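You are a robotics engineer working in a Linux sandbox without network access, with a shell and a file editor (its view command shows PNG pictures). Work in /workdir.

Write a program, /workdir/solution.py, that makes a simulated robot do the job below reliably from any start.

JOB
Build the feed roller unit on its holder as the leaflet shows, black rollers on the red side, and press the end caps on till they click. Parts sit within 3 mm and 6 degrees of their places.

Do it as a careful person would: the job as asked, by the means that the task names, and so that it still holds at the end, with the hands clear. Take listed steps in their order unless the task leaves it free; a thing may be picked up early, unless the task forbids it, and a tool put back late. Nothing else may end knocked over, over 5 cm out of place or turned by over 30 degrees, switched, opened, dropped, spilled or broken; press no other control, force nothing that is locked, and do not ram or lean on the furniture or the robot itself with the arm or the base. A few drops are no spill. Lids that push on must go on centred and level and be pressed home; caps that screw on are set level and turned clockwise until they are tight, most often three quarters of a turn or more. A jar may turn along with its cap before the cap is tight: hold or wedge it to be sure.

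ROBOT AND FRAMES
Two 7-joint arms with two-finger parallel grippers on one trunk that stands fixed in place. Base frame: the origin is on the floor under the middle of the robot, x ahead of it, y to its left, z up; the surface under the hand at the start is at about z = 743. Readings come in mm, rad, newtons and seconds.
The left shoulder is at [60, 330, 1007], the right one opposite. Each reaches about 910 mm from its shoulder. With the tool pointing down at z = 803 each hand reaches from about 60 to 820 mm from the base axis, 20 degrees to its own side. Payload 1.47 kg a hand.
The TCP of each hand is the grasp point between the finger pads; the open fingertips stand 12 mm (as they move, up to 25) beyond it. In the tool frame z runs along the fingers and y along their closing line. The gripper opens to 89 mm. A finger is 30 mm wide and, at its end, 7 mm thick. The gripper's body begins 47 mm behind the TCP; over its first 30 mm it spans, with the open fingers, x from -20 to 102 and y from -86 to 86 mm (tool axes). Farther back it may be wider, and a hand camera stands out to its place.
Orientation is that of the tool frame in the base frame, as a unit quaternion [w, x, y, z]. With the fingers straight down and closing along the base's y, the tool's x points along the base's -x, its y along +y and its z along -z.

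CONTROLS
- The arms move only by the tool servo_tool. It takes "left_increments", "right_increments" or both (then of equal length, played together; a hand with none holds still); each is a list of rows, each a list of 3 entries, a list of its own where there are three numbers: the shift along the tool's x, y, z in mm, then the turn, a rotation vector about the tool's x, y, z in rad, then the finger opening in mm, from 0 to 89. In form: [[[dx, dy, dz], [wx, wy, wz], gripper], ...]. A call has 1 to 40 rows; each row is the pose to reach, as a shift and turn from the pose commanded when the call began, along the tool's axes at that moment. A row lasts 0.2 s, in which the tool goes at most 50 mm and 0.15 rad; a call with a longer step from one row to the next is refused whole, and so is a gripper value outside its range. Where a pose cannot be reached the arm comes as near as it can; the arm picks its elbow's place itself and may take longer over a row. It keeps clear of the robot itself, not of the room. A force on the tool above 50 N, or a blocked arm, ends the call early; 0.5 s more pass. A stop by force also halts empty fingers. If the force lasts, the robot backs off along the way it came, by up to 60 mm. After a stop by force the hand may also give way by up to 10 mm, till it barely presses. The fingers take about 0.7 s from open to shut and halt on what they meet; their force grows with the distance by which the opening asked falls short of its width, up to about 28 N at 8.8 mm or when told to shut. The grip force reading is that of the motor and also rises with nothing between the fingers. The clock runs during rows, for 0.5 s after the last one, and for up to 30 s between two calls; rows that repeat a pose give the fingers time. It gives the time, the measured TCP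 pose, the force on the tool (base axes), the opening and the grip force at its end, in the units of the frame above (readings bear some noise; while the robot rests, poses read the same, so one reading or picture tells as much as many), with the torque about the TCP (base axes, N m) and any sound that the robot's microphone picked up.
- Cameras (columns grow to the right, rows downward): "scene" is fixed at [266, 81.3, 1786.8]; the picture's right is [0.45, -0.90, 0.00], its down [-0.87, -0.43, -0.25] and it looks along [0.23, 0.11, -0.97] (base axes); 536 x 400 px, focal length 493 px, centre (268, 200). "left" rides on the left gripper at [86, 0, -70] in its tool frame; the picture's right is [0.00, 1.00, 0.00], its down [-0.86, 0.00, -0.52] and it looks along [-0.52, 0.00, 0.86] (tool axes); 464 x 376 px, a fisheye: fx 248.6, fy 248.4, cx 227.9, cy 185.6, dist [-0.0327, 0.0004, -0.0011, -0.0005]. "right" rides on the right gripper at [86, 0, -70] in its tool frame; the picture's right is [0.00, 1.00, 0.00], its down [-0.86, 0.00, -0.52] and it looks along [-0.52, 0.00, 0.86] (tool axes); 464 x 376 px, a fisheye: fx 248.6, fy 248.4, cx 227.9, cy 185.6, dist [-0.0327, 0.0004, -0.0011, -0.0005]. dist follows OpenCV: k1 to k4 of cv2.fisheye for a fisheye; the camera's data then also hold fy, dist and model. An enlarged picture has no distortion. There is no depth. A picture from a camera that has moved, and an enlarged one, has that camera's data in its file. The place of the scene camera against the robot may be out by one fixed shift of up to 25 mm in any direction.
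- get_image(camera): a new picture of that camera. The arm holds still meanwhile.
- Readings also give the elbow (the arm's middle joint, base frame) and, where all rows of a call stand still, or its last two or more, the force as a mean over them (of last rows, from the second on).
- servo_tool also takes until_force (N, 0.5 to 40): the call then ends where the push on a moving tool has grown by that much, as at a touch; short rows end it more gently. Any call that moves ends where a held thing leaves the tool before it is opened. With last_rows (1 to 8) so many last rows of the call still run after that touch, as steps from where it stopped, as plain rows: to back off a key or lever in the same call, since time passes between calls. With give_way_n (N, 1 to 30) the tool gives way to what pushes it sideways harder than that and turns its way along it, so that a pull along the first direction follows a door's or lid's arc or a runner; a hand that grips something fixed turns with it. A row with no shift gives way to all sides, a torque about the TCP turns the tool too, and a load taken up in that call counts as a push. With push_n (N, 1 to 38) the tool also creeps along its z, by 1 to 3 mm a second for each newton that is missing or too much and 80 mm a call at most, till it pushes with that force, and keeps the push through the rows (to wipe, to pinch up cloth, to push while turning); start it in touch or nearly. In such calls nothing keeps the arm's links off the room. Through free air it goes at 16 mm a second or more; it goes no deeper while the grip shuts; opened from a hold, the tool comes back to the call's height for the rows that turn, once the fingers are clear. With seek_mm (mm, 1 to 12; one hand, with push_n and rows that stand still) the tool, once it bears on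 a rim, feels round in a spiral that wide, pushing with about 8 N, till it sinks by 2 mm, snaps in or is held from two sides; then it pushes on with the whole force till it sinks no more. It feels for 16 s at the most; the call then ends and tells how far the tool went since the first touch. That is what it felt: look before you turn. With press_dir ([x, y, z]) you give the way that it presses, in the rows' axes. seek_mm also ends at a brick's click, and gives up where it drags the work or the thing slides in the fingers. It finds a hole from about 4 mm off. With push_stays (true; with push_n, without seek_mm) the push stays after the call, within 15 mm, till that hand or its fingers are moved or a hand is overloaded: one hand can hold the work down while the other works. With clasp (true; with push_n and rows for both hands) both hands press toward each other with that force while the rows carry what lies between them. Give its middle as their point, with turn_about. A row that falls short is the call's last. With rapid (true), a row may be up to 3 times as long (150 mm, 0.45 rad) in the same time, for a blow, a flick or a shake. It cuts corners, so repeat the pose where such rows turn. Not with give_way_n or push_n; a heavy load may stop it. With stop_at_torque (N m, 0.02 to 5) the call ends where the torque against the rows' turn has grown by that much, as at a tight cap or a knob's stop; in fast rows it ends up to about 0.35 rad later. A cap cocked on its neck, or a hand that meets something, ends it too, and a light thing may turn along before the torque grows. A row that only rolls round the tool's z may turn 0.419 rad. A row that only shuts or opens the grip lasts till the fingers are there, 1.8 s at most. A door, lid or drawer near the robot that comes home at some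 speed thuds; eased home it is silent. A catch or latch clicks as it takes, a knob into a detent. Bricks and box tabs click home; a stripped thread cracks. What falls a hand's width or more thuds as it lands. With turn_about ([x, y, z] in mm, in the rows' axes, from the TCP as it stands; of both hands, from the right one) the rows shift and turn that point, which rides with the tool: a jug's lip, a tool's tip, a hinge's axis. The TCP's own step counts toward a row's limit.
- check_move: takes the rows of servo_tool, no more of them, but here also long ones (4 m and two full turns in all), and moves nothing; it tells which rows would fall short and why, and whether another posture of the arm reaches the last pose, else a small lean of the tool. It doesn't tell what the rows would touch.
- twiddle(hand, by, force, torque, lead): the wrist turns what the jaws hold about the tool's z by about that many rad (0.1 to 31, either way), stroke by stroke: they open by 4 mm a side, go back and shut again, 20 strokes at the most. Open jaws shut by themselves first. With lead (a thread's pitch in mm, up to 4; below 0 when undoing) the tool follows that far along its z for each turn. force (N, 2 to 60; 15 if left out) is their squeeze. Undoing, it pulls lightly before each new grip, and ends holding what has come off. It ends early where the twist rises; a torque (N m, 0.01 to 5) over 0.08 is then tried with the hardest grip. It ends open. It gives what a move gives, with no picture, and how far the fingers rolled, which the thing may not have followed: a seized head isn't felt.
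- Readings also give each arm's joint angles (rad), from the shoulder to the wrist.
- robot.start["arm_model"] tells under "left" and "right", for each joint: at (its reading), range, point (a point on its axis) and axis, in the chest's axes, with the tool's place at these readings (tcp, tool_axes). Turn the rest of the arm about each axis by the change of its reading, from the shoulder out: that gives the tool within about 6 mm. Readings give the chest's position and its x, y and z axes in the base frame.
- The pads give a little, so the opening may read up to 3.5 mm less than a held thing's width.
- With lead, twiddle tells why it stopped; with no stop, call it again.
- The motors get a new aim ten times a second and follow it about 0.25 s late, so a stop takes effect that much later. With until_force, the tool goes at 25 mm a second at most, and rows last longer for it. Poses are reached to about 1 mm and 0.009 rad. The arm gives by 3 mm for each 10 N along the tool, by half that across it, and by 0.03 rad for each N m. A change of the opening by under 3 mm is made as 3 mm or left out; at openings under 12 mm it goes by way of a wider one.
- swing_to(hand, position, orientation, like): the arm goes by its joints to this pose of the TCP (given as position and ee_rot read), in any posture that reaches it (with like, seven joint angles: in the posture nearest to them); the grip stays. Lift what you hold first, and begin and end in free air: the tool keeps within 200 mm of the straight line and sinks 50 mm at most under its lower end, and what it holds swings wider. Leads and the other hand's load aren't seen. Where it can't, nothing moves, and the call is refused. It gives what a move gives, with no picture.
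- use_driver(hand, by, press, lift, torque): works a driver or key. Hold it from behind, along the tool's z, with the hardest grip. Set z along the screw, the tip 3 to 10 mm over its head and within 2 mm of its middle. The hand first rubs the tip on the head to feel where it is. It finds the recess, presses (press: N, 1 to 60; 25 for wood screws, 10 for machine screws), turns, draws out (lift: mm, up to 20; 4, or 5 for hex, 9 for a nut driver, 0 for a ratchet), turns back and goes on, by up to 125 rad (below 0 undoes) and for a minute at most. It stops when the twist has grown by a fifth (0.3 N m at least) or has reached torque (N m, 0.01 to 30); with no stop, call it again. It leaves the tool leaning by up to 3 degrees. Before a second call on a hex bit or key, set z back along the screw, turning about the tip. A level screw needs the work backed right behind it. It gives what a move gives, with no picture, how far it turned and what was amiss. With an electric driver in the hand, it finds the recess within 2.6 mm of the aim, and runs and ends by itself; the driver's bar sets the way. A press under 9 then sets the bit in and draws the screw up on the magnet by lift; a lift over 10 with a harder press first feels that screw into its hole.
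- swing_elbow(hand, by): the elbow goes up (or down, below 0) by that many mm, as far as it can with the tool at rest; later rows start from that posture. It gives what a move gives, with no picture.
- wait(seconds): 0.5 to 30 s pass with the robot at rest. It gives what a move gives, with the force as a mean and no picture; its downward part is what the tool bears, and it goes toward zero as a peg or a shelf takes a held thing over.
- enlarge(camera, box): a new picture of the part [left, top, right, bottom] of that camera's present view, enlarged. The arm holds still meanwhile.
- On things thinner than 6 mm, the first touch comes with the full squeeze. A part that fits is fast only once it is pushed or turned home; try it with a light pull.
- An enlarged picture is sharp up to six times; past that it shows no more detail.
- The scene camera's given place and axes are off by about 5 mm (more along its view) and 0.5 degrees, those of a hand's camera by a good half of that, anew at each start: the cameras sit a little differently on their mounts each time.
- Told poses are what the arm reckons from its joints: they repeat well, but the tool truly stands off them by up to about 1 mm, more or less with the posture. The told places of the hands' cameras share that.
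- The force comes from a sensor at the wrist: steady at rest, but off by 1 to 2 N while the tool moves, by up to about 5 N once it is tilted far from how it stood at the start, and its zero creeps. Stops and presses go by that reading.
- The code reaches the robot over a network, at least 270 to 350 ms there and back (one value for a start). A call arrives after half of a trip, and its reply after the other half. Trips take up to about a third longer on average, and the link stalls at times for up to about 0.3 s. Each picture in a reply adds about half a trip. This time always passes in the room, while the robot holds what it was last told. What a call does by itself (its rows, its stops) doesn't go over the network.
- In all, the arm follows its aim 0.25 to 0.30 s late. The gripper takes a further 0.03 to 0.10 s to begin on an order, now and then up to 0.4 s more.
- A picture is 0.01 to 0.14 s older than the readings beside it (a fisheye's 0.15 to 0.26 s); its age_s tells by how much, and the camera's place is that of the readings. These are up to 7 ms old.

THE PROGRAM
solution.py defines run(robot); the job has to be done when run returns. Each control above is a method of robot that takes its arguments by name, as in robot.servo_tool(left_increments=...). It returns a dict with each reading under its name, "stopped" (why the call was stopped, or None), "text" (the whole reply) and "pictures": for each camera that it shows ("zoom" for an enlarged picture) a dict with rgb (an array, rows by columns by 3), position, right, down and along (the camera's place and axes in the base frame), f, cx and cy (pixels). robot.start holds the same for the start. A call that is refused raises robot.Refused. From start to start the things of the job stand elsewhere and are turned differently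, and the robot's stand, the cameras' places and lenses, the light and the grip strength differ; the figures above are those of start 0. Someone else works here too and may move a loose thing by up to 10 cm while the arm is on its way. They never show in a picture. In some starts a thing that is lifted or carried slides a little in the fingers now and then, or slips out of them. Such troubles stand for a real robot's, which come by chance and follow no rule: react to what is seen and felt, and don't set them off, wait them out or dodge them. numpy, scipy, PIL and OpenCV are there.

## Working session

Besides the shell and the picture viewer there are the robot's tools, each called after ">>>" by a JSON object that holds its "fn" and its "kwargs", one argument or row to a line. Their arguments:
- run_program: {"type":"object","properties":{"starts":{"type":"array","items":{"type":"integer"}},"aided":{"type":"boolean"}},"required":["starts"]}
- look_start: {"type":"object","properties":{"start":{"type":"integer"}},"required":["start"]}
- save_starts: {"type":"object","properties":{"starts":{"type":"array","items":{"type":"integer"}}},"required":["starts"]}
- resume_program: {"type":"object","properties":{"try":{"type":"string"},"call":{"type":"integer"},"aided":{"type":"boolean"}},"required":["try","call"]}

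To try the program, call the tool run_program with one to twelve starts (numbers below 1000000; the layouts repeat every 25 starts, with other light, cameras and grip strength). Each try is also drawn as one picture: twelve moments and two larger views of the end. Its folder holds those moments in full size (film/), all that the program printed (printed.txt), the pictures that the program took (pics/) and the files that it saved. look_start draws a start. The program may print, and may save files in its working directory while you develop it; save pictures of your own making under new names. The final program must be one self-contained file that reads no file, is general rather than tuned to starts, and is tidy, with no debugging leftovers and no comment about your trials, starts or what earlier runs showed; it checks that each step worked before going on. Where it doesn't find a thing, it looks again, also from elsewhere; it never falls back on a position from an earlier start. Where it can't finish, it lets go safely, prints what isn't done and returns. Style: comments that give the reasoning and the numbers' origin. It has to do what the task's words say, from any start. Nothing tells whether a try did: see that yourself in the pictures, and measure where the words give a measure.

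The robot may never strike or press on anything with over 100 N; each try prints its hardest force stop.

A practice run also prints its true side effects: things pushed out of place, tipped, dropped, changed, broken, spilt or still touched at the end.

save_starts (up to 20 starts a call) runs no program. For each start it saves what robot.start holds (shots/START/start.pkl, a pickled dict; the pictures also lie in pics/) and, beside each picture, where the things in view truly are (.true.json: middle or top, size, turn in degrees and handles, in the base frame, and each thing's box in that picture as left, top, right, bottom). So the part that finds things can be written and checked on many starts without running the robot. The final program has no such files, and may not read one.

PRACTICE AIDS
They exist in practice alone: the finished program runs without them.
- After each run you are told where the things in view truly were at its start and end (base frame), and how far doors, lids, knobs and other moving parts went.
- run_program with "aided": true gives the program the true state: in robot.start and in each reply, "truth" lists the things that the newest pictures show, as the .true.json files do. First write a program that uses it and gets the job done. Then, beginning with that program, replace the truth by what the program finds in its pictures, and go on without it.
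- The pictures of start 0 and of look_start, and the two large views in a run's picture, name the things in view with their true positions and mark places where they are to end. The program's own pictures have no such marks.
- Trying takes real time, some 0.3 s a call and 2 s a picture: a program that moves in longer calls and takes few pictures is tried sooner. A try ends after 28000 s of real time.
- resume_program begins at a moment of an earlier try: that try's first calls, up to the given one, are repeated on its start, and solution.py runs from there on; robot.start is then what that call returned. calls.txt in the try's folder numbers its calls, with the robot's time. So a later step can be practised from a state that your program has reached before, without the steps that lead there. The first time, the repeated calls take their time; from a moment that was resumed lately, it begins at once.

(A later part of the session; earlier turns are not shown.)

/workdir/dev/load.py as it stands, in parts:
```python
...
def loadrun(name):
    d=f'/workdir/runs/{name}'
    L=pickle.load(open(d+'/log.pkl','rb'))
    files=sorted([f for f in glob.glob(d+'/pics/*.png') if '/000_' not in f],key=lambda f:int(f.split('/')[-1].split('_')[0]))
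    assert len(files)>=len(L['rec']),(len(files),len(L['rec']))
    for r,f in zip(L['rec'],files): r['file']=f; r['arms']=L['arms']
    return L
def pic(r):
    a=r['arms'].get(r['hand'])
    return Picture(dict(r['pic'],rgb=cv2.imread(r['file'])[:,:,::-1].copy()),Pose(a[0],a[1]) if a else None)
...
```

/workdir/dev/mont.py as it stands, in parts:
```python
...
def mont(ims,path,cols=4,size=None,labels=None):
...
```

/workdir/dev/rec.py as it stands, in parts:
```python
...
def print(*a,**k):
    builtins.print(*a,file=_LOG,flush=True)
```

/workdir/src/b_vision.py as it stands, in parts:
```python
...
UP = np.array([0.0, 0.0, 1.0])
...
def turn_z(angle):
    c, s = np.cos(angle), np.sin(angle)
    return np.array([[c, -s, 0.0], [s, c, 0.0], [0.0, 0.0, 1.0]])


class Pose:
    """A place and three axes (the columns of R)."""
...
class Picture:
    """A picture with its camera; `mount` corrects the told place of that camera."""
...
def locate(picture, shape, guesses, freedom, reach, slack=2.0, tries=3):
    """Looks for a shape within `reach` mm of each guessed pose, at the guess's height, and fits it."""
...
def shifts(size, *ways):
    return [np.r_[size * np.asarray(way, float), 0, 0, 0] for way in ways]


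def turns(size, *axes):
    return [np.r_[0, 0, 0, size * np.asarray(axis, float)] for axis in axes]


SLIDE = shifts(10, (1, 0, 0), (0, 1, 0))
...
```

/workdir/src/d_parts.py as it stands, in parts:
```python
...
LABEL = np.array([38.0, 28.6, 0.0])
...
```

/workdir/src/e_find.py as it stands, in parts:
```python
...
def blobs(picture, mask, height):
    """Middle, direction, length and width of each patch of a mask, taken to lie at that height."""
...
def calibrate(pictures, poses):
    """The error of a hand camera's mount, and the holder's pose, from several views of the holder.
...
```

```bash
cd /workdir && cat src/e_find.py src/g_job.py dev/rec.py dev/load.py dev/t_det.py dev/p3.py
```

```text
# --------------------------------------------------------------------------------------
# Finding things
# --------------------------------------------------------------------------------------

def blobs(picture, mask, height):
    """Middle, direction, length and width of each patch of a mask, taken to lie at that height."""
    contours, _ = cv2.findContours(mask.astype(np.uint8), cv2.RETR_LIST, cv2.CHAIN_APPROX_NONE)
    for contour in contours:
        if len(contour) >= 12 and picture.rays(contour[:, 0])[:, 2].max() < -0.15:
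            points = picture.on_plane(contour[:, 0], height * UP)
            middle, (a, b), angle = cv2.minAreaRect(points[:, :2].astype(np.float32))
            yield np.r_[middle, height], np.radians(angle + 90 * (a < b)), max(a, b), min(a, b)


def holder_guesses(picture, height):
    """Poses of the holder that would explain a red patch the size of its label (64 x 17 mm)."""
    red, green, blue = np.moveaxis(picture.rgb.astype(float), 2, 0)
    mask = (red > 1.4 * green) & (red > 1.25 * blue) & (red > 45)
    for middle, angle, length, width in blobs(picture, mask, height):
        if 45 < length < 85 and 9 < width < 28:
            for axes in (turn_z(angle), turn_z(angle + np.pi)):
                yield locate(picture, holder_shape, [Pose(middle - axes @ LABEL, axes)],
                             SLIDE + shifts(5, UP) + turns(0.05, UP), 8, slack=2.5)


def calibrate(pictures, poses):
    """The error of a hand camera's mount, and the holder's pose, from several views of the holder.

    Only the true mount makes views from different sides and leans agree on one place.
    """
    pairs = []
    for picture, pose in zip(pictures, poses):
        pixels, normals = picture.draw(HOLDER_OUTLINE, pose)
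        found, good = picture.pair(pixels, normals, 1.5)
        pairs.append((picture, HOLDER_OUTLINE[good, :3], found[good], normals[good]))
    first = Pose(poses[0].p, turn_z(heading(poses[0].R[:, 0])))
    # Likely sizes: the holder is level; the mount is off by some 3 mm and 0.3 degrees.
    likely = np.array([50, 50, 50, 0.002, 0.002, 1, 3, 3, 3, 0.005, 0.005, 0.005])

    def misses(x):
        holder, mount = first.nudged(x[:6]), Pose().nudged(x[6:])
        return np.concatenate([
            np.sum((picture.project(holder(points), picture.told * mount) - found) * normals, 1)
            / picture.scale(holder.p) for picture, points, found, normals in pairs] + [x / likely])

    result = least_squares(misses, np.zeros(12), x_scale=likely)
    holder = first.nudged(result.x[:6] * [1, 1, 1, 0, 0, 1])
    return Pose().nudged(result.x[6:]), holder, np.sqrt(np.mean(result.fun[:-12] ** 2))


def colour_masks(picture):
    """Sorts the pixels by colour. Brightness is judged against the mat, since the exposure varies."""
    red, green, blue = np.moveaxis(cv2.GaussianBlur(picture.rgb.astype(np.float32), (0, 0), 0.8) + 4, 2, 0)
    mat = (green > 1.13 * red) & (green > 1.03 * blue) & (blue > 0.62 * green)
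    level = np.median(green[mat]) if mat.mean() > 0.02 else 130.0
    top, low = np.max([red, green, blue], 0), np.min([red, green, blue], 0)
    plain = (top < 1.35 * low) & ~mat
    return {"mat": mat,
            "grey": plain & (red > 0.55 * level),
            "white": plain & (red > 0.95 * level),
            "dark": (top < 0.85 * level) & (top < 1.35 * low + 8) & ~mat,
            "hollow": mat | (red < 0.7 * level),
            "gold": (red > 1.3 * blue) & (green > 1.2 * blue) & (red > 0.95 * green) & (red < 1.75 * green),
            "red": (red > 1.45 * green) & (red > 1.35 * blue) & (green < 1.4 * blue),
            "blue": (blue > 1.45 * red) & (blue > 1.2 * green)}


def ring_kernel(inner, outer):
    n = int(outer) + 1
    radius = np.hypot(*np.mgrid[-n:n + 1, -n:n + 1])
    kernel = ((radius >= inner) & (radius <= outer)).astype(np.float32)
    return kernel / kernel.sum()


def colour_spots(picture, masks, kind, middle, span):
    """Places within `span` of a point of the mat where the colours around match a kind's top."""
    pitch = 1.5 if kind is RACK else 0.6
    steps = np.arange(-span - kind.bands[-1][1], span + kind.bands[-1][1], pitch)
    grid = middle + np.dstack([*np.meshgrid(steps, steps), np.full((len(steps),) * 2, kind.height)])
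    pixels = picture.project(grid).astype(np.float32)
    score, enough = 0, True
    for inner, outer, colour, least in kind.bands:
        plan = cv2.remap(masks[colour].astype(np.float32), pixels, None, cv2.INTER_LINEAR)
        share = cv2.filter2D(plan, -1, ring_kernel(inner / pitch, outer / pitch), borderType=cv2.BORDER_CONSTANT)
        score, enough = score + share * (0.3 if colour == "mat" else 1), enough & (share >= least)
    score = (score * enough).astype(np.float32)
    for _ in range(6):
        _, top, _, (col, row) = cv2.minMaxLoc(score)
        if top <= 0:
            return
        yield grid[row, col]
        cv2.circle(score, (col, row), int(0.7 * kind.width / pitch), 0, -1)


class Thing:
    def __init__(self, kind, pose, support=1.0):
        self.kind, self.pose, self.support = kind, pose, support

    def bulk(self):
        return np.column_stack([self.pose(self.kind.bulk[:, :3]), self.kind.bulk[:, 3]])


def detect(picture, kinds, middle, span):
    """Things of these kinds that stand on the mat near a point: proposed by colour, confirmed by outline."""
    masks, found = colour_masks(picture), []
    for kind in kinds:
        for spot in colour_spots(picture, masks, kind, middle, span):
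            freedom = SLIDE + shifts(0.5, UP) + (turns(0.05, UP) if isinstance(kind, Block) else [])
            pose, support = locate(picture, kind.shape, kind.guesses(spot), freedom, 25 if kind is RACK else 3)
            if support > 0.5:
                found.append(Thing(kind, pose, support))
    return sorted(found, key=lambda thing: -thing.support)


def merge(sightings):
    """One thing for each group of sightings; its support is theirs summed."""
    things = []
    for seen in sorted(sightings, key=lambda thing: -thing.support):
        same = [t for t in things if t.kind is seen.kind and np.linalg.norm(t.pose.p - seen.pose.p) < 0.7 * t.kind.width]
        if same:
            same[0].support += seen.support
        else:
            things.append(Thing(seen.kind, seen.pose, seen.support))
    return sorted(things, key=lambda thing: -thing.support)


def rods_in(rack, pictures):
    """A rack's shaft and pillar: the pillar is over the hole above which the pictures are darker."""
    feet = [rack.pose([side * RACK_X, 0, RACK_FLOOR]) for side in (-1, 1)]
    brightness = [np.nanmedian([picture.colours(foot + np.outer(np.arange(35, 90, 5), UP)) for picture in pictures])
                  for foot in feet]
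    return [Thing(kind, Pose(feet[i])) for kind, i in zip((PILLAR, SHAFT), np.argsort(brightness))]


def mat_evidence(pictures, points):
    """For each point: 1 if some picture shows mat there, -1 if all show something else, 0 if unseen."""
    mat = seen = False
    for picture in pictures:
        pixels = picture.project(points).astype(np.float32)
        layers = np.dstack([colour_masks(picture)["mat"], picture.rgb.max(2) > 12]).astype(np.uint8)
        shown = cv2.remap(layers, pixels, None, cv2.INTER_NEAREST) > 0
        mat, seen = mat | shown[..., 0], seen | shown[..., 1]
    return np.where(mat, 1.0, -1.0 * seen).astype(np.float32)


def find_leaflet(pictures, holder):
    """The middle of the leaflet's lower edge: a gap of its width in the mat behind the holder."""
    pitch, border, depth = 3.0, 8, 20
    pattern = np.ones((depth + border, int(LEAFLET_WIDTH / pitch) + 2 * border), np.float32)
    pattern[:depth, border:-border] = -0.5
    x, y = np.meshgrid(np.arange(-450, 450, pitch), np.arange(-420, -60, pitch))
    grid = np.dstack([x, y, np.full(x.shape, -HOLDER_HEIGHT)])
    evidence, results = mat_evidence(pictures, holder(grid)), []
    for angle in np.radians(np.arange(-20, 21)):
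        turned = (grid @ turn_z(angle).T - grid[0, 0])[..., :2] / pitch
        plan = cv2.remap(evidence, turned.astype(np.float32), None, cv2.INTER_LINEAR)
        _, top, _, (col, row) = cv2.minMaxLoc(cv2.matchTemplate(plan, pattern, cv2.TM_CCORR))
        foot = Pose(turn_z(angle) @ grid[row + depth, col + pattern.shape[1] // 2], turn_z(angle))
        results.append((holder * foot, top / np.abs(pattern).sum()))
    return max(results, key=lambda result: result[1])


class Job:
    def __init__(self, robot):
        self.cell = Cell(robot)
        self.arms = self.cell.arms
        self.table = 743.0  # as told, to some 10 mm, until the holder has been measured
        self.holder = None

    def rest(self, arm):
        """A stance beside the work, out of the other arm's way."""
        return np.array([330.0, 520.0 * arm.sign, self.table + 280, 0.0, 0.0])

    def overhead(self, arm, point, height, azimuth, lean):
        """The stance that has the camera `height` above the table and the point well ahead of the fingers."""
        sight = tool_pose([0, 0, 0, azimuth, lean]).R @ unit(np.array([-0.42, 0, 1]))
        eye = point + sight * (self.table + height - point[2]) / sight[2]
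        return stance_for(eye, arm.told_mount.p, azimuth, lean)

    def find_holder(self):
        height = self.table + HOLDER_HEIGHT
        pictures = [Picture(data) for data in self.cell.robot.start["pictures"].values()]
        guesses = [guess for picture in pictures for guess in holder_guesses(picture, height)]
        self.holder = max(guesses, key=lambda guess: guess[1])[0]
        print([(g.p.round(), round(s, 2)) for g, s in guesses])

    def calibrate(self, arm):
        pictures, poses = [], []
        for side, lean, height in ((-2.0, 0.0, 290), (-1.2, 0.6, 300), (0.0, 0.0, 290), (0.0, 0.7, 380), (1.2, 0.6, 300), (2.0, 0.0, 290)):
            arm.move(self.overhead(arm, self.holder.p, height, arm.outward(self.holder.p) + arm.sign * side, lean), settle=2)
            picture = arm.zoom(self.holder(HOLDER_CORNERS), 10)
            pose, support = max(holder_guesses(picture, self.holder.p[2]), key=lambda guess: guess[1], default=(None, 0))
            print('cal', arm.side, arm.stance.round(2), pose and pose.p.round(1), round(support, 2), arm.reading('joint angles'), arm.reading('elbow'))
            if support > 0.5:
                pictures.append(picture)
                poses.append(pose)
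        arm.mount, arm.holder, miss = calibrate(pictures, poses)
        print('CAL', arm.side, arm.mount.p.round(2), np.degrees(Rotation.from_matrix(arm.mount.R).as_rotvec()).round(2), arm.holder.p.round(2), round(miss, 2))
        self.holder = arm.holder
        self.table = self.holder.p[2] - HOLDER_HEIGHT

# ---- dev only: record all pictures
import pickle, time
np.set_printoptions(precision=2,suppress=True,linewidth=200,legacy='1.25')
REC=[]; TAG=['']
_call=Cell.call
def _rec_call(self,control,**a):
    r=_call(self,control,**a)
    for c,p in r.get('pictures',{}).items():
        h=a.get('camera')
        REC.append(dict(tag=TAG[0],n=len(self.replies),hand=h,pic={k:v for k,v in p.items() if k!='rgb'},name=c,read={k:v for k,v in self.readings.items() if k.startswith(h)},truth=r.get('truth')))
    return r
Cell.call=_rec_call
def save(**k): pickle.dump(dict(rec=REC,**k),open('log.pkl','wb'))
import builtins
_LOG=open('log.txt','w')
def print(*a,**k):
    builtins.print(*a,file=_LOG,flush=True)
import os; os.environ["OPENBLAS_NUM_THREADS"]="1"
import glob,sys,pickle,json
sys.path.insert(0,'/workdir/dev')
from mont import mont
for _f in sorted(glob.glob('/workdir/src/*.py')): exec(compile(open(_f).read(),_f,'exec'))
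np.set_printoptions(precision=2,suppress=True,linewidth=170)
def overlay(pic,items,edges=False,k=1):
    im=cv2.resize(pic.rgb,None,fx=k,fy=k,interpolation=cv2.INTER_CUBIC)
    if edges:
        for x,y in (pic.edges[0]+.5)*k-.5: im[int(np.clip(round(y),0,im.shape[0]-1)),int(np.clip(round(x),0,im.shape[1]-1))]=(0,255,255)
    for shape,pose in items:
        o=shape(pose.local(pic.eye.p)); px,n=pic.draw(o,pose); _,g=pic.pair(px,n,1.2)
        for (x,y),gg in zip((px+.5)*k-.5,g): cv2.circle(im,(int(round(x)),int(round(y))),1,(0,255,0) if gg else (255,0,255),-1)
    return im
def loadrun(name):
    d=f'/workdir/runs/{name}'
    L=pickle.load(open(d+'/log.pkl','rb'))
    files=sorted([f for f in glob.glob(d+'/pics/*.png') if '/000_' not in f],key=lambda f:int(f.split('/')[-1].split('_')[0]))
    assert len(files)>=len(L['rec']),(len(files),len(L['rec']))
    for r,f in zip(L['rec'],files): r['file']=f; r['arms']=L['arms']
    return L
def pic(r):
    a=r['arms'].get(r['hand'])
    return Picture(dict(r['pic'],rgb=cv2.imread(r['file'])[:,:,::-1].copy()),Pose(a[0],a[1]) if a else None)
def holder_of(r):
    a=r['arms'][r['hand']]; return Pose(a[2],a[3])
def toolpose(r):
    h=r['hand']; return Pose(r['read'][h+'_position'],Rotation.from_quat(np.roll(r['read'][h+'_ee_rot'],-1)).as_matrix())
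from load import *
import time
for name in sys.argv[1:]:
    L=loadrun(name); i=int(name.split('start')[1])%25
    T=json.load(open(f'/workdir/shots/{i}/pics/000_scene.true.json'))['things']
    t0=time.time(); S=[]; W=[]
    for r in L['rec']:
        if r['tag']=='wide': W.append(pic(r)); H=holder_of(r)
        if r['tag']=='tile':
            p=pic(r); tz=holder_of(r).p[2]-26
            S+=detect(p,ON_THE_MAT,p.on_plane(p.size/2,tz*UP),130)
    M=merge(S); lf,s=find_leaflet(W,H)
    print(name,'%.0fs'%(time.time()-t0),'leaflet',H.local(lf.p),round(s,2))
    M+=[x for m in M if m.kind is RACK for x in rods_in(m,W)]
    for k in ON_THE_MAT+(SHAFT,PILLAR):
        out=[]
        for m in M:
            if m.kind is k:
                d=[np.linalg.norm(m.pose.p[:2]-t['centre'][:2]) for t in T if all(w in t['name'] for w in k.name.split())]
                out.append('%.2f/%s'%(m.support,'%.1f'%min(d) if d and min(d)<9 else '?'))
        print('  ',k.name,' '.join(out),'' if len(out)==k.count else '<<<<<<',end=';')
    print()
def run(robot):
    j=Job(robot); j.find_holder()
    j.arms[1].move(j.rest(j.arms[1]))
    for arm in j.arms:
        TAG[0]='cal'
        j.calibrate(arm)
        H=j.holder
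        for x,y in ((0,-130),(290,-130),(290,130),(0,130),(-290,130),(-290,-130)):
            P=H([x,y,-26])
            if min(j.arms,key=lambda a:np.linalg.norm(P-a.shoulder)) is not arm: continue
            az=arm.outward(P)
            eye=P+[0,0,320]-50*turn_z(az)[:,0]
            arm.move(stance_for(eye,arm.told_mount.p,az,PLUMB_LEAN),settle=1)
            print('station',x,y,arm.stance,arm.reading('joint angles'),arm.reading('elbow'),j.cell.readings['clock'])
            TAG[0]='wide'; arm.snapshot()
            TAG[0]='tile'
            for dx in(-80,80):
                for dy in(-80,80):
                    arm.zoom(P+turn_z(az)@[dx,dy,0],105)
        arm.move(j.rest(arm))
    save(arms={a.side:(a.mount.p,a.mount.R,a.holder.p,a.holder.R) for a in j.arms})
    for a in j.arms: print(a.holder.p)
```

View /workdir/start0/pics/000_scene.png

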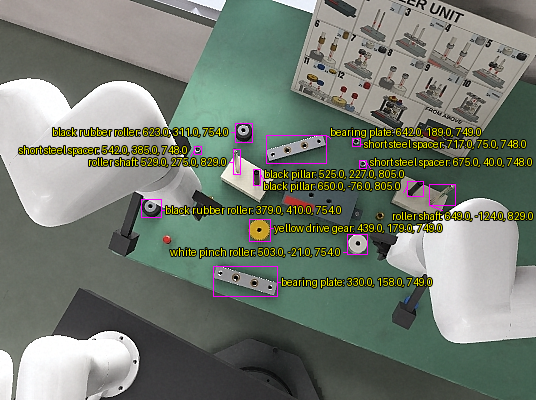

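```bash
cd /workdir && cat dev/mont.py dev/p4.py dev/layouts.py; ls runs/008_start0 runs/008_start0/pics | head -80; ls tmp pics; nproc; free -g; python3 -c "
import json
T=json.load(open('shots/0/pics/000_scene.true.json'))
print(T.keys())
for t in T['things']: print(t)
"
```

```text
import cv2,numpy as np
def mont(ims,path,cols=4,size=None,labels=None):
    out=[]
    H=size or max(i.shape[0] for i in ims); W=size or max(i.shape[1] for i in ims)
    for k,i in enumerate(ims):
        if i.ndim==2: i=np.dstack([i]*3)
        i=np.ascontiguousarray(i[:,:,::-1]).astype(np.uint8)
        if size:
            s=size/max(i.shape[:2]); i=cv2.resize(i,None,fx=s,fy=s,interpolation=cv2.INTER_AREA if s<1 else cv2.INTER_CUBIC)[:size,:size]
        c=np.zeros((H,W,3),np.uint8); c[:i.shape[0],:i.shape[1]]=i
        if labels: cv2.putText(c,str(labels[k]),(3,15),0,0.5,(0,255,255),1,cv2.LINE_AA)
        out.append(c)
    while len(out)%cols: out.append(out[0]*0)
    cv2.imwrite(path,np.vstack([np.hstack(out[i:i+cols]) for i in range(0,len(out),cols)]))
def run(robot):
    j=Job(robot); j.find_holder()
    L,R=j.arms
    R.move(j.rest(R))
    def views(arm,name,P,size,az,low=-0.15):
        P=np.array(P,float); TAG[0]=name
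        s=stance_for(P+[0,0,165],arm.told_mount.p,az,0.45)
        top=arm.stance.copy(); top[2]=max(top[2],950); t2=s.copy(); t2[2]=max(s[2],950)
        arm.move(top,t2,s,settle=2); arm.zoom(P,size)
        arm.move(stance_for(P,[0,0,55],az,low),settle=2); arm.zoom(P,size)
    TAG[0]='cal'; j.calibrate(L)
    views(L,'yellow',[439,179,752],26,-1.57)
    views(L,'plate',[330,158,752],70,0.17)
    L.zoom(np.array([330-6.4,158+36.5,755]),30)
    views(L,'brass',[449,304,755],20,-1.57)
    views(L,'steel',[542,385,750],20,0)
    views(L,'cap',[334,349,752],20,-1.57)
    views(L,'black',[372,358,758],32,-1.57)
    views(L,'black2',[379,410,758],26,-1.57)
    L.move(raised(L.stance,150),j.rest(L))
    TAG[0]='cal'; j.calibrate(R)
    views(R,'white',[503,-21,758],26,-1.57)
    views(R,'blue',[438,-168,752],26,0)
    views(R,'hole',j.holder([-20,0,0]),20,0)
    views(R,'shaft',[649,-124,898],20,0,-0.4)
    R.move(stance_for(np.array([650,-100,1090]),R.told_mount.p,0,0.45),settle=2)
    TAG[0]='rack';R.zoom(np.array([650,-100,777]),55)
    R.move(stance_for(np.array([650,-76,1070]),R.told_mount.p,1.57,0.45),settle=2)
    TAG[0]='pillar';R.zoom(np.array([650,-76,853]),20)
    R.move(stance_for(np.array([650,-76,853]),[-70,0,90],1.57,0),settle=2)
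    R.zoom(np.array([650,-76,853]),20)
    TAG[0]='rack';R.zoom(np.array([650,-100,777]),55)
    R.move(raised(R.stance,60),j.rest(R))
    save(arms={a.side:(a.mount.p,a.mount.R,a.holder.p,a.holder.R) for a in j.arms})
import sys; sys.path.insert(0,'/workdir/dev')
from lib0 import *
import json
def layout(i):
    s=pickle.load(open(f'/workdir/shots/{i}/start.pkl','rb'))
    T=json.load(open(f'/workdir/shots/{i}/pics/000_scene.true.json'))['things']
    tz=T[2]['foot_top_z'][0]
    out=[]
    for c,p in s['pictures'].items():
        if c=='scene': continue
        im=p['rgb'].astype(float)
        m=((im[...,0]>1.6*im[...,1])&(im[...,0]>1.4*im[...,2])&(im[...,0]>60)).astype(np.uint8)
        cs,_=cv2.findContours(m,cv2.RETR_EXTERNAL,cv2.CHAIN_APPROX_NONE)
        for k in cs:
            if len(k)<12: continue
            P=onplane(p,k[:,0],tz+26)
            (cx,cy),(a,b),ang=cv2.minAreaRect(P[:,:2].astype(np.float32))
            if a<b: a,b,ang=b,a,ang+90
            if 45<a<90 and 8<b<30 and cy>-400: out.append((cx,cy,ang))
    x,y,a=np.mean(out,0); a=np.radians(a)
    u=np.array([np.cos(a),np.sin(a)]); v=np.array([np.sin(a),-np.cos(a)])
    return s,T,tz,np.array([x,y])-36*u+26*v,u,v
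if __name__=='__main__':
    S={'L':np.array([60,330]),'R':np.array([60,-330])}
    rel=[]
    for i in range(25):
        s,T,tz,c,u,v=layout(i)
        d={k:[round(np.linalg.norm(c+o*u-p)) for o in (20,-20)] for k,p in S.items()}
        far=[]
        for t in T:
            P=np.array(t['centre'][:2]); rel.append([(P-c)@u,(P-c)@v])
            dd=[round(np.linalg.norm(P-p)) for p in S.values()]
            if min(dd)>705: far.append((t['name'].split()[-1][:5],*dd))
        print(i,c.round(),d,far)
    rel=np.array(rel); print(rel.min(0),rel.max(0))
runs/008_start0:
calls.txt
film
film.png
log.pkl
log.txt
pics
printed.txt
solution.py

runs/008_start0/pics:
000_left.json
000_left.png
000_right.json
000_right.png
000_scene.json
000_scene.png
001_left.json
001_left.png
002_right.json
002_right.png
007_zoom.json
007_zoom.png
010_zoom.json
010_zoom.png
012_zoom.json
012_zoom.png
015_zoom.json
015_zoom.png
017_zoom.json
017_zoom.png
020_zoom.json
020_zoom.png
024_zoom.json
024_zoom.png
027_zoom.json
027_zoom.png
030_zoom.json
030_zoom.png
032_zoom.json
032_zoom.png
033_zoom.json
033_zoom.png
036_zoom.json
036_zoom.png
038_zoom.json
038_zoom.png
041_zoom.json
041_zoom.png
043_zoom.json
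043_zoom.png
046_zoom.json
046_zoom.png
048_zoom.json
048_zoom.png
051_zoom.json
051_zoom.png
053_zoom.json
053_zoom.png
056_zoom.json
056_zoom.png
058_zoom.json
058_zoom.png
063_zoom.json
063_zoom.png
065_zoom.json
065_zoom.png
068_zoom.json
068_zoom.png
070_zoom.json
070_zoom.png
073_zoom.json
073_zoom.png
075_zoom.json
075_zoom.png
078_zoom.json
078_zoom.png
080_zoom.json
080_zoom.png
083_zoom.json
pics:

tmp:
a.png
b.png
leaf.png
scenes0.png
scenes1.png
scenes2.png
scenes3.png
scenes4.png
2
               total        used        free      shared  buff/cache   available
Mem:               3           0           3           0           0           3
Swap:              0           0           0
dict_keys(['time_s', 'things'])
{'name': 'roller shaft', 'centre': [529.0, 275.0, 829.0], 'size': [9.0, 9.0, 148.0], 'yaw': -95.0, 'tilt': 0, 'foot_top_z': [755.0, 903.0], 'box': [233, 149, 240, 174]}
{'name': 'black pillar', 'centre': [525.0, 227.0, 805.0], 'size': [12.0, 12.0, 101.0], 'yaw': -95.0, 'tilt': 0, 'foot_top_z': [755.0, 856.0], 'box': [253, 169, 260, 185]}
{'name': 'bearing plate', 'centre': [330.0, 158.0, 749.0], 'size': [132.0, 26.0, 12.0], 'yaw': -80.0, 'tilt': 0, 'foot_top_z': [743.0, 755.0], 'box': [213, 266, 277, 296]}
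{'name': 'short steel spacer', 'centre': [542.0, 385.0, 748.0], 'size': [15.0, 15.0, 10.0], 'yaw': 103.0, 'tilt': 0, 'foot_top_z': [743.0, 753.0], 'box': [194, 146, 201, 154]}
{'name': 'black rubber roller', 'centre': [379.0, 410.0, 754.0], 'size': [39.0, 39.0, 22.0], 'yaw': -98.0, 'tilt': 0, 'foot_top_z': [743.0, 765.0], 'box': [141, 199, 161, 217]}
{'name': 'short steel spacer', 'centre': [675.0, 40.0, 748.0], 'size': [15.0, 15.0, 10.0], 'yaw': 62.0, 'tilt': 0, 'foot_top_z': [743.0, 753.0], 'box': [359, 160, 366, 168]}
{'name': 'black rubber roller', 'centre': [623.0, 311.0, 754.0], 'size': [39.0, 39.0, 22.0], 'yaw': 162.0, 'tilt': 0, 'foot_top_z': [743.0, 765.0], 'box': [235, 123, 252, 142]}
{'name': 'long brass spacer', 'centre': [449.0, 304.0, 752.0], 'size': [15.0, 15.0, 18.0], 'yaw': 10.0, 'tilt': 0, 'foot_top_z': [743.0, 761.0]}
{'name': 'yellow drive gear', 'centre': [439.0, 179.0, 749.0], 'size': [44.0, 44.0, 12.0], 'yaw': 46.0, 'tilt': 0, 'foot_top_z': [743.0, 755.0], 'box': [249, 219, 270, 241]}
{'name': 'roller shaft', 'centre': [649.0, -124.0, 829.0], 'size': [9.0, 9.0, 148.0], 'yaw': -90.0, 'tilt': 0, 'foot_top_z': [755.0, 903.0], 'box': [429, 184, 455, 205]}
{'name': 'black pillar', 'centre': [650.0, -76.0, 805.0], 'size': [12.0, 12.0, 101.0], 'yaw': -90.0, 'tilt': 0, 'foot_top_z': [755.0, 856.0], 'box': [407, 181, 423, 196]}
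{'name': 'bearing plate', 'centre': [642.0, 189.0, 749.0], 'size': [132.0, 26.0, 12.0], 'yaw': 133.0, 'tilt': 0, 'foot_top_z': [743.0, 755.0], 'box': [266, 135, 326, 163]}
{'name': 'short steel spacer', 'centre': [717.0, 75.0, 748.0], 'size': [15.0, 15.0, 10.0], 'yaw': 19.0, 'tilt': 0, 'foot_top_z': [743.0, 753.0], 'box': [352, 138, 360, 146]}
{'name': 'white pinch roller', 'centre': [503.0, -21.0, 754.0], 'size': [39.0, 39.0, 22.0], 'yaw': -53.0, 'tilt': 0, 'foot_top_z': [743.0, 765.0], 'box': [347, 234, 367, 254]}
{'name': 'short steel spacer', 'centre': [553.0, -116.0, 748.0], 'size': [15.0, 15.0, 10.0], 'yaw': -70.0, 'tilt': 0, 'foot_top_z': [743.0, 753.0]}
{'name': 'white pinch roller', 'centre': [670.0, -200.0, 754.0], 'size': [39.0, 39.0, 22.0], 'yaw': -123.0, 'tilt': 0, 'foot_top_z': [743.0, 765.0]}
```

View /workdir/tmp/leaf.png

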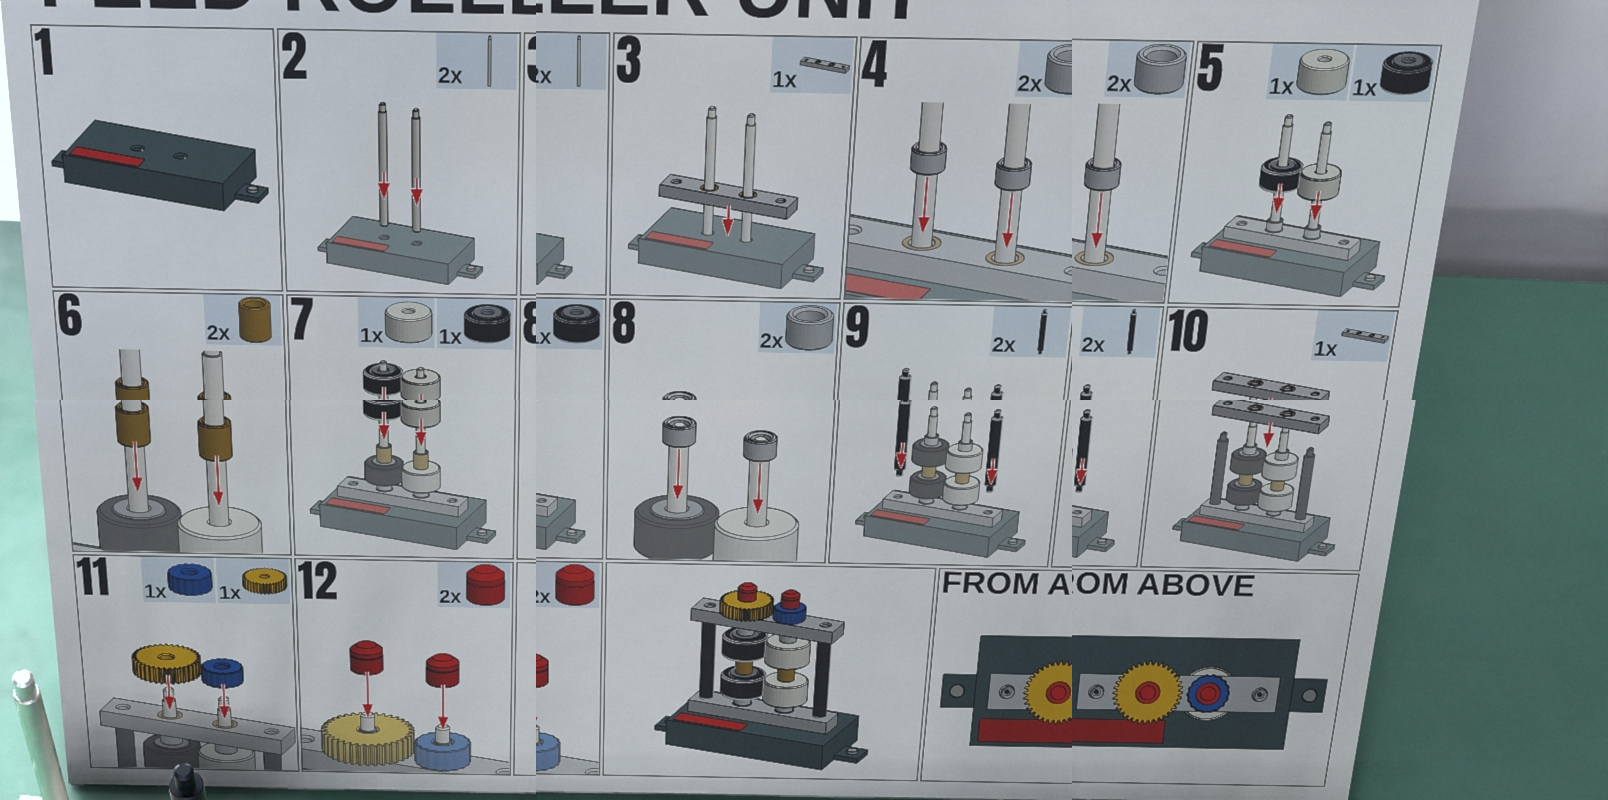

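```bash
cd /workdir/dev && python3 -c "
from load import *
L=loadrun('008_start0')
R=[r for r in L['rec'] if r['tag'] not in ('cal','')]
print(len(R))
mont([pic(r).rgb for r in R],'/workdir/tmp/a.png',7,270,[r['tag'] for r in R])
"
```

```text
27
```

View /workdir/tmp/a.png

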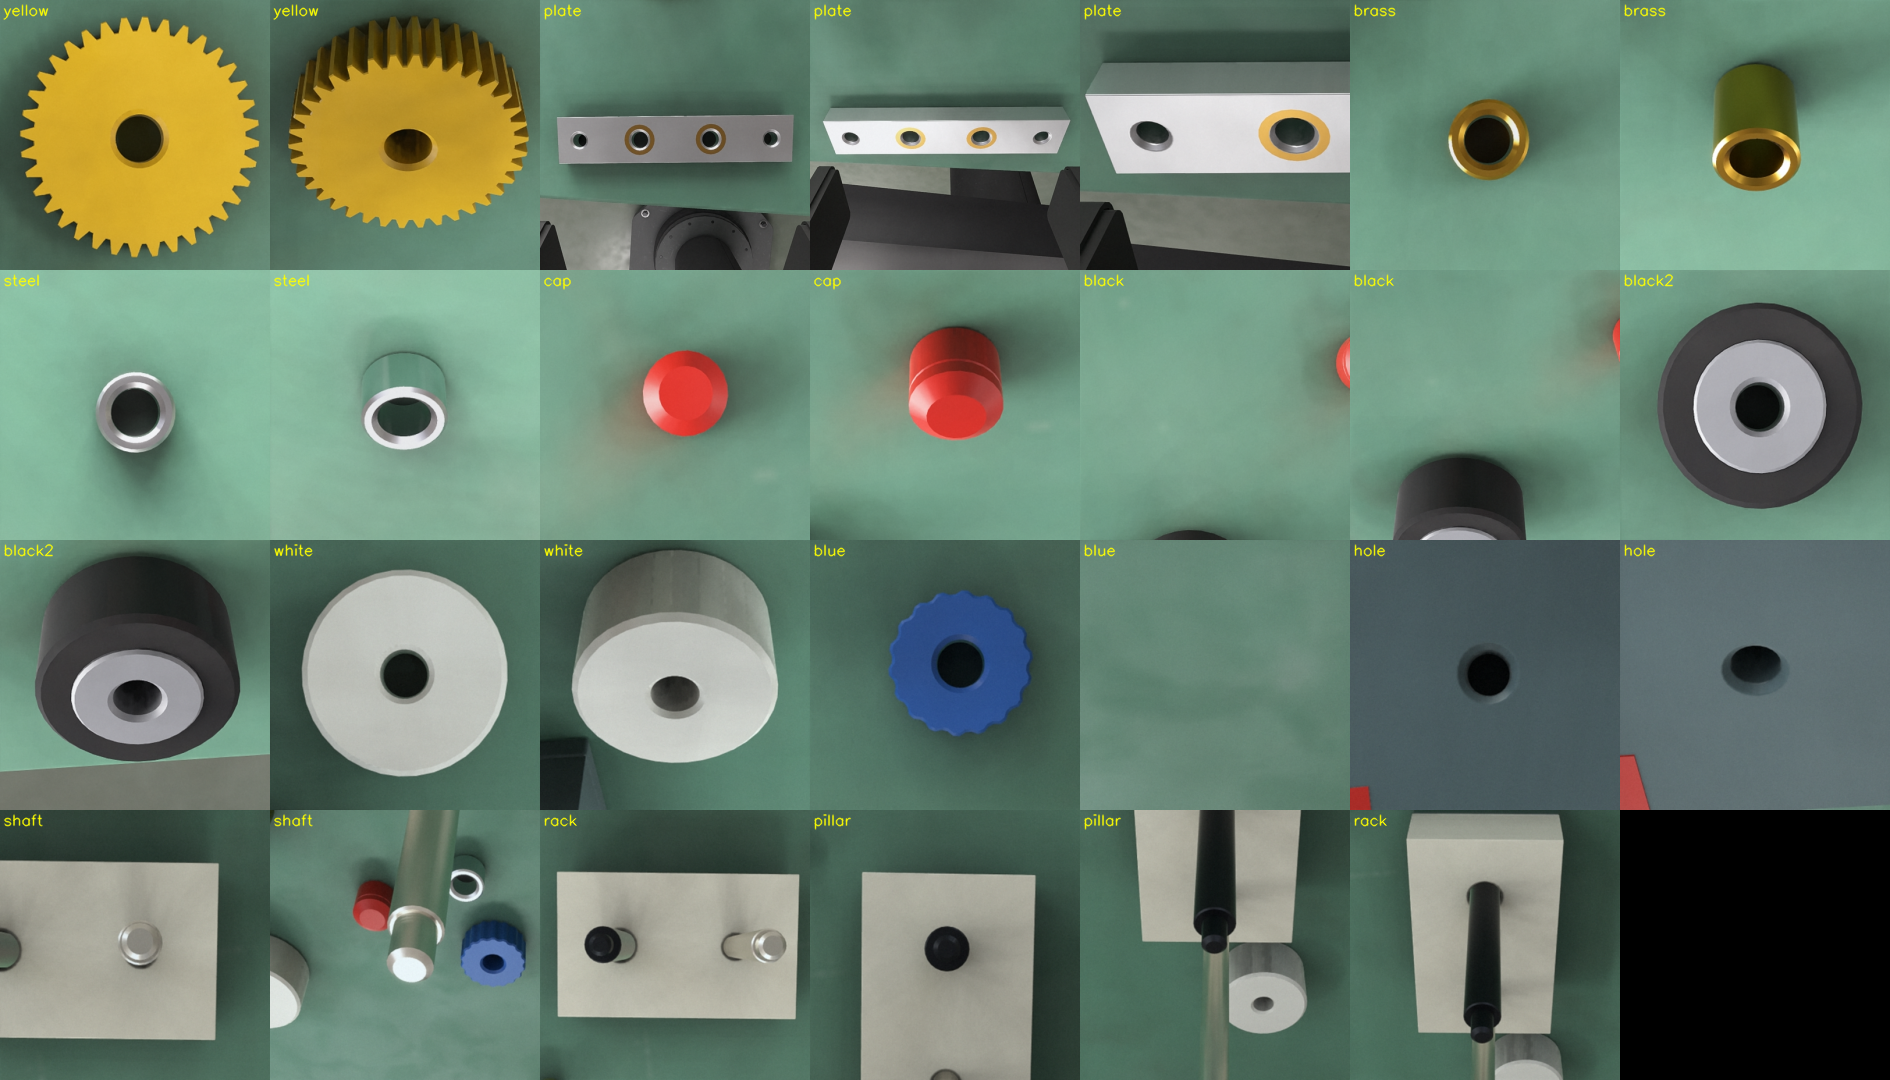

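```bash
cd /workdir && python3 - <<'E'
import re
s=open('src/e_find.py').read()
old=s[s.index('def holder_guesses'):s.index('def calibrate')]
new='''def holder_in(picture, height):
    """The holder's pose and its support, starting from red patches the size of its label (64 x 17 mm)."""
    red, green, blue = np.moveaxis(picture.rgb.astype(float), 2, 0)
    mask = (red > 1.4 * green) & (red > 1.25 * blue) & (red > 45)
    results = [(None, 0.0)]
    # The table's height and the camera's are each uncertain by some 10 mm.
    for level in (height, height - 12, height + 12):
        for middle, angle, length, width in blobs(picture, mask, level):
            if 45 < length < 85 and 9 < width < 28:
                guesses = [Pose(middle - axes @ LABEL, axes) for axes in (turn_z(angle), turn_z(angle + np.pi))]
                results.append(locate(picture, holder_shape, guesses, SLIDE + shifts(5, UP) + turns(0.05, UP), 8, 2.5))
    return max(results, key=lambda result: result[1])


'''
open('src/e_find.py','w').write(s.replace(old,new))
E
cat > dev/t_cal.py <<'E'
from load import *
import time
for name in sys.argv[1:]:
    L=loadrun(name)
    for h in ('left','right'):
        t=time.time()
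        P=[Picture(dict(r['pic'],rgb=cv2.imread(r['file'])[:,:,::-1].copy())) for r in L['rec'] if r['tag']=='cal' and r['hand']==h]
        F=[holder_in(p,769) for p in P]
        g=[i for i,f in enumerate(F) if f[1]>0.7]
        m,H,miss=calibrate([P[i] for i in g],[F[i][0] for i in g])
        print(name,h,np.array([f[1] for f in F]),m.p,H.p,round(miss,2),'%.1fs'%(time.time()-t))
E
cd dev; python3 t_cal.py 007_start2 007_start4 007_start19 007_start21 008_start0
python3 - <<'E'
from load import *
for i in range(25):
    s=pickle.load(open(f'/workdir/shots/{i}/start.pkl','rb'))
    F=[holder_in(Picture(d),769) for d in s['pictures'].values()]
    b=max(F,key=lambda f:f[1])
    print(i,b[0].p,[('%.2f'%f[1], None if f[0] is None else round(np.linalg.norm(f[0].p-b[0].p))) for f in F])
E
head -30 ../runs/008_start0/calls.txt
```

```text
007_start2 left [0.99 0.99 0.97 0.99 0.85 1.  ] [-1.77  3.   -0.34] [679.3  -94.36 759.96] 0.18 0.8s
007_start2 right [1.   0.99 1.   1.   1.   0.98] [-1.06 -3.68  5.76] [679.59 -94.06 760.08] 0.22 0.7s
007_start4 left [1.   1.02 0.99 1.   1.   0.96] [-1.83  1.48 -2.67] [ 665.02 -191.99  761.5 ] 0.17 0.7s
007_start4 right [1.   1.   0.99 1.   1.   1.  ] [-2.73 -0.32 -2.61] [ 664.52 -192.    760.96] 0.13 0.7s
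007_start19 left [0.99 0.86 0.95 1.   1.   1.  ] [-2.86  1.88  0.76] [ 644.86 -275.08  767.89] 0.16 0.7s
007_start19 right [0.98 0.99 0.95 1.   1.   1.  ] [-0.81 -2.77 -7.13] [ 645.59 -275.03  767.92] 0.21 0.7s
007_start21 left [0.99 1.   0.97 1.   0.92 0.99] [ 0.93  1.34 -0.06] [482.11  58.08 761.2 ] 0.37 0.7s
007_start21 right [1.   1.   0.98 1.   0.97 1.  ] [ 3.62 -0.75 10.84] [481.91  58.48 760.47] 0.21 0.7s
008_start0 left [1.   1.   0.98 1.   1.   0.99] [-3.12  1.29  2.43] [555.25  91.8  769.59] 0.15 0.7s
008_start0 right [1.   1.   0.97 1.   0.92 1.  ] [ 1.3   1.72 -1.08] [555.81  91.57 769.05] 0.16 0.7s
0 [559.19 102.4  765.86] [('0.99', 0), ('0.97', 16), ('0.97', 10)]
1 [581.54  58.79 764.36] [('0.98', 28), ('0.96', 12), ('0.98', 0)]
2 [ 670.9  -100.44  764.45] [('0.98', 0), ('0.83', 8), ('0.85', 13)]
3 [591.7   95.68 762.43] [('0.98', 0), ('0.94', 8), ('0.97', 7)]
4 [ 658.28 -206.61  760.62] [('0.97', 0), ('0.93', 19), ('0.69', 387)]
5 [626.37 -95.41 766.6 ] [('0.98', 0), ('0.92', 12), ('0.74', 12)]
6 [620.86 128.24 748.75] [('0.98', 0), ('0.94', 20), ('0.95', 16)]
7 [644.36  76.27 762.93] [('0.98', 0), ('0.76', 12), ('0.96', 14)]
8 [ 570.8  -159.53  770.88] [('0.99', 0), ('0.96', 14), ('0.91', 10)]
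9 [560.16 -87.02 774.77] [('0.98', 14), ('0.98', 0), ('0.97', 3)]
10 [624.85 -56.36 759.31] [('0.98', 0), ('0.96', 13), ('0.86', 20)]
11 [ 665.43 -161.56  769.99] [('0.98', 0), ('0.95', 16), ('0.74', 14)]
12 [627.05  -4.18 766.66] [('0.93', 15), ('0.96', 0), ('0.88', 11)]
13 [ 586.47 -104.79  761.29] [('0.98', 0), ('0.97', 20), ('0.96', 17)]
14 [579.46   7.8  759.21] [('0.96', 0), ('0.94', 25), ('0.91', 18)]
15 [676.51 -51.29 778.25] [('0.97', 0), ('0.82', 14), ('0.80', 14)]
16 [ 559.17 -112.33  773.39] [('0.99', 0), ('0.96', 5), ('0.95', 6)]
17 [640.25  70.31 769.14] [('0.90', 38), ('0.91', 0), ('0.90', 6)]
18 [618.88  22.62 762.23] [('0.98', 0), ('0.94', 16), ('0.94', 18)]
19 [ 636.7  -272.47  763.63] [('0.96', 0), ('0.83', 16), ('0.80', 10)]
20 [608.88 -37.81 776.45] [('0.96', 16), ('0.98', 0), ('0.96', 9)]
21 [478.04  56.64 770.52] [('0.96', 27), ('0.98', 0), ('0.97', 9)]
22 [621.53 -19.54 758.16] [('0.95', 23), ('0.98', 0), ('0.93', 9)]
23 [622.42  60.74 761.26] [('0.83', 12), ('0.93', 0), ('0.93', 2)]
24 [677.31 -10.31 761.34] [('0.98', 0), ('0.82', 17), ('0.84', 13)]
1 0.2 s get_image
2 0.7 s get_image
3 6.4 s servo_tool
4 7.9 s servo_tool
5 10.7 s servo_tool
6 11.1 s enlarge
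7 14.4 s servo_tool
8 14.7 s enlarge
9 18.7 s servo_tool
10 19.0 s enlarge
11 22.0 s servo_tool
12 22.3 s enlarge
13 26.1 s servo_tool
14 26.4 s enlarge
15 29.8 s servo_tool
16 30.1 s enlarge
17 35.9 s servo_tool
18 38.7 s servo_tool
19 39.0 s enlarge
20 41.7 s servo_tool
21 42.1 s enlarge
22 48.5 s servo_tool
23 48.9 s enlarge
24 51.5 s servo_tool
25 51.9 s enlarge
26 52.4 s enlarge
27 58.9 s servo_tool
28 59.2 s enlarge
29 61.8 s servo_tool
30 62.2 s enlarge
```

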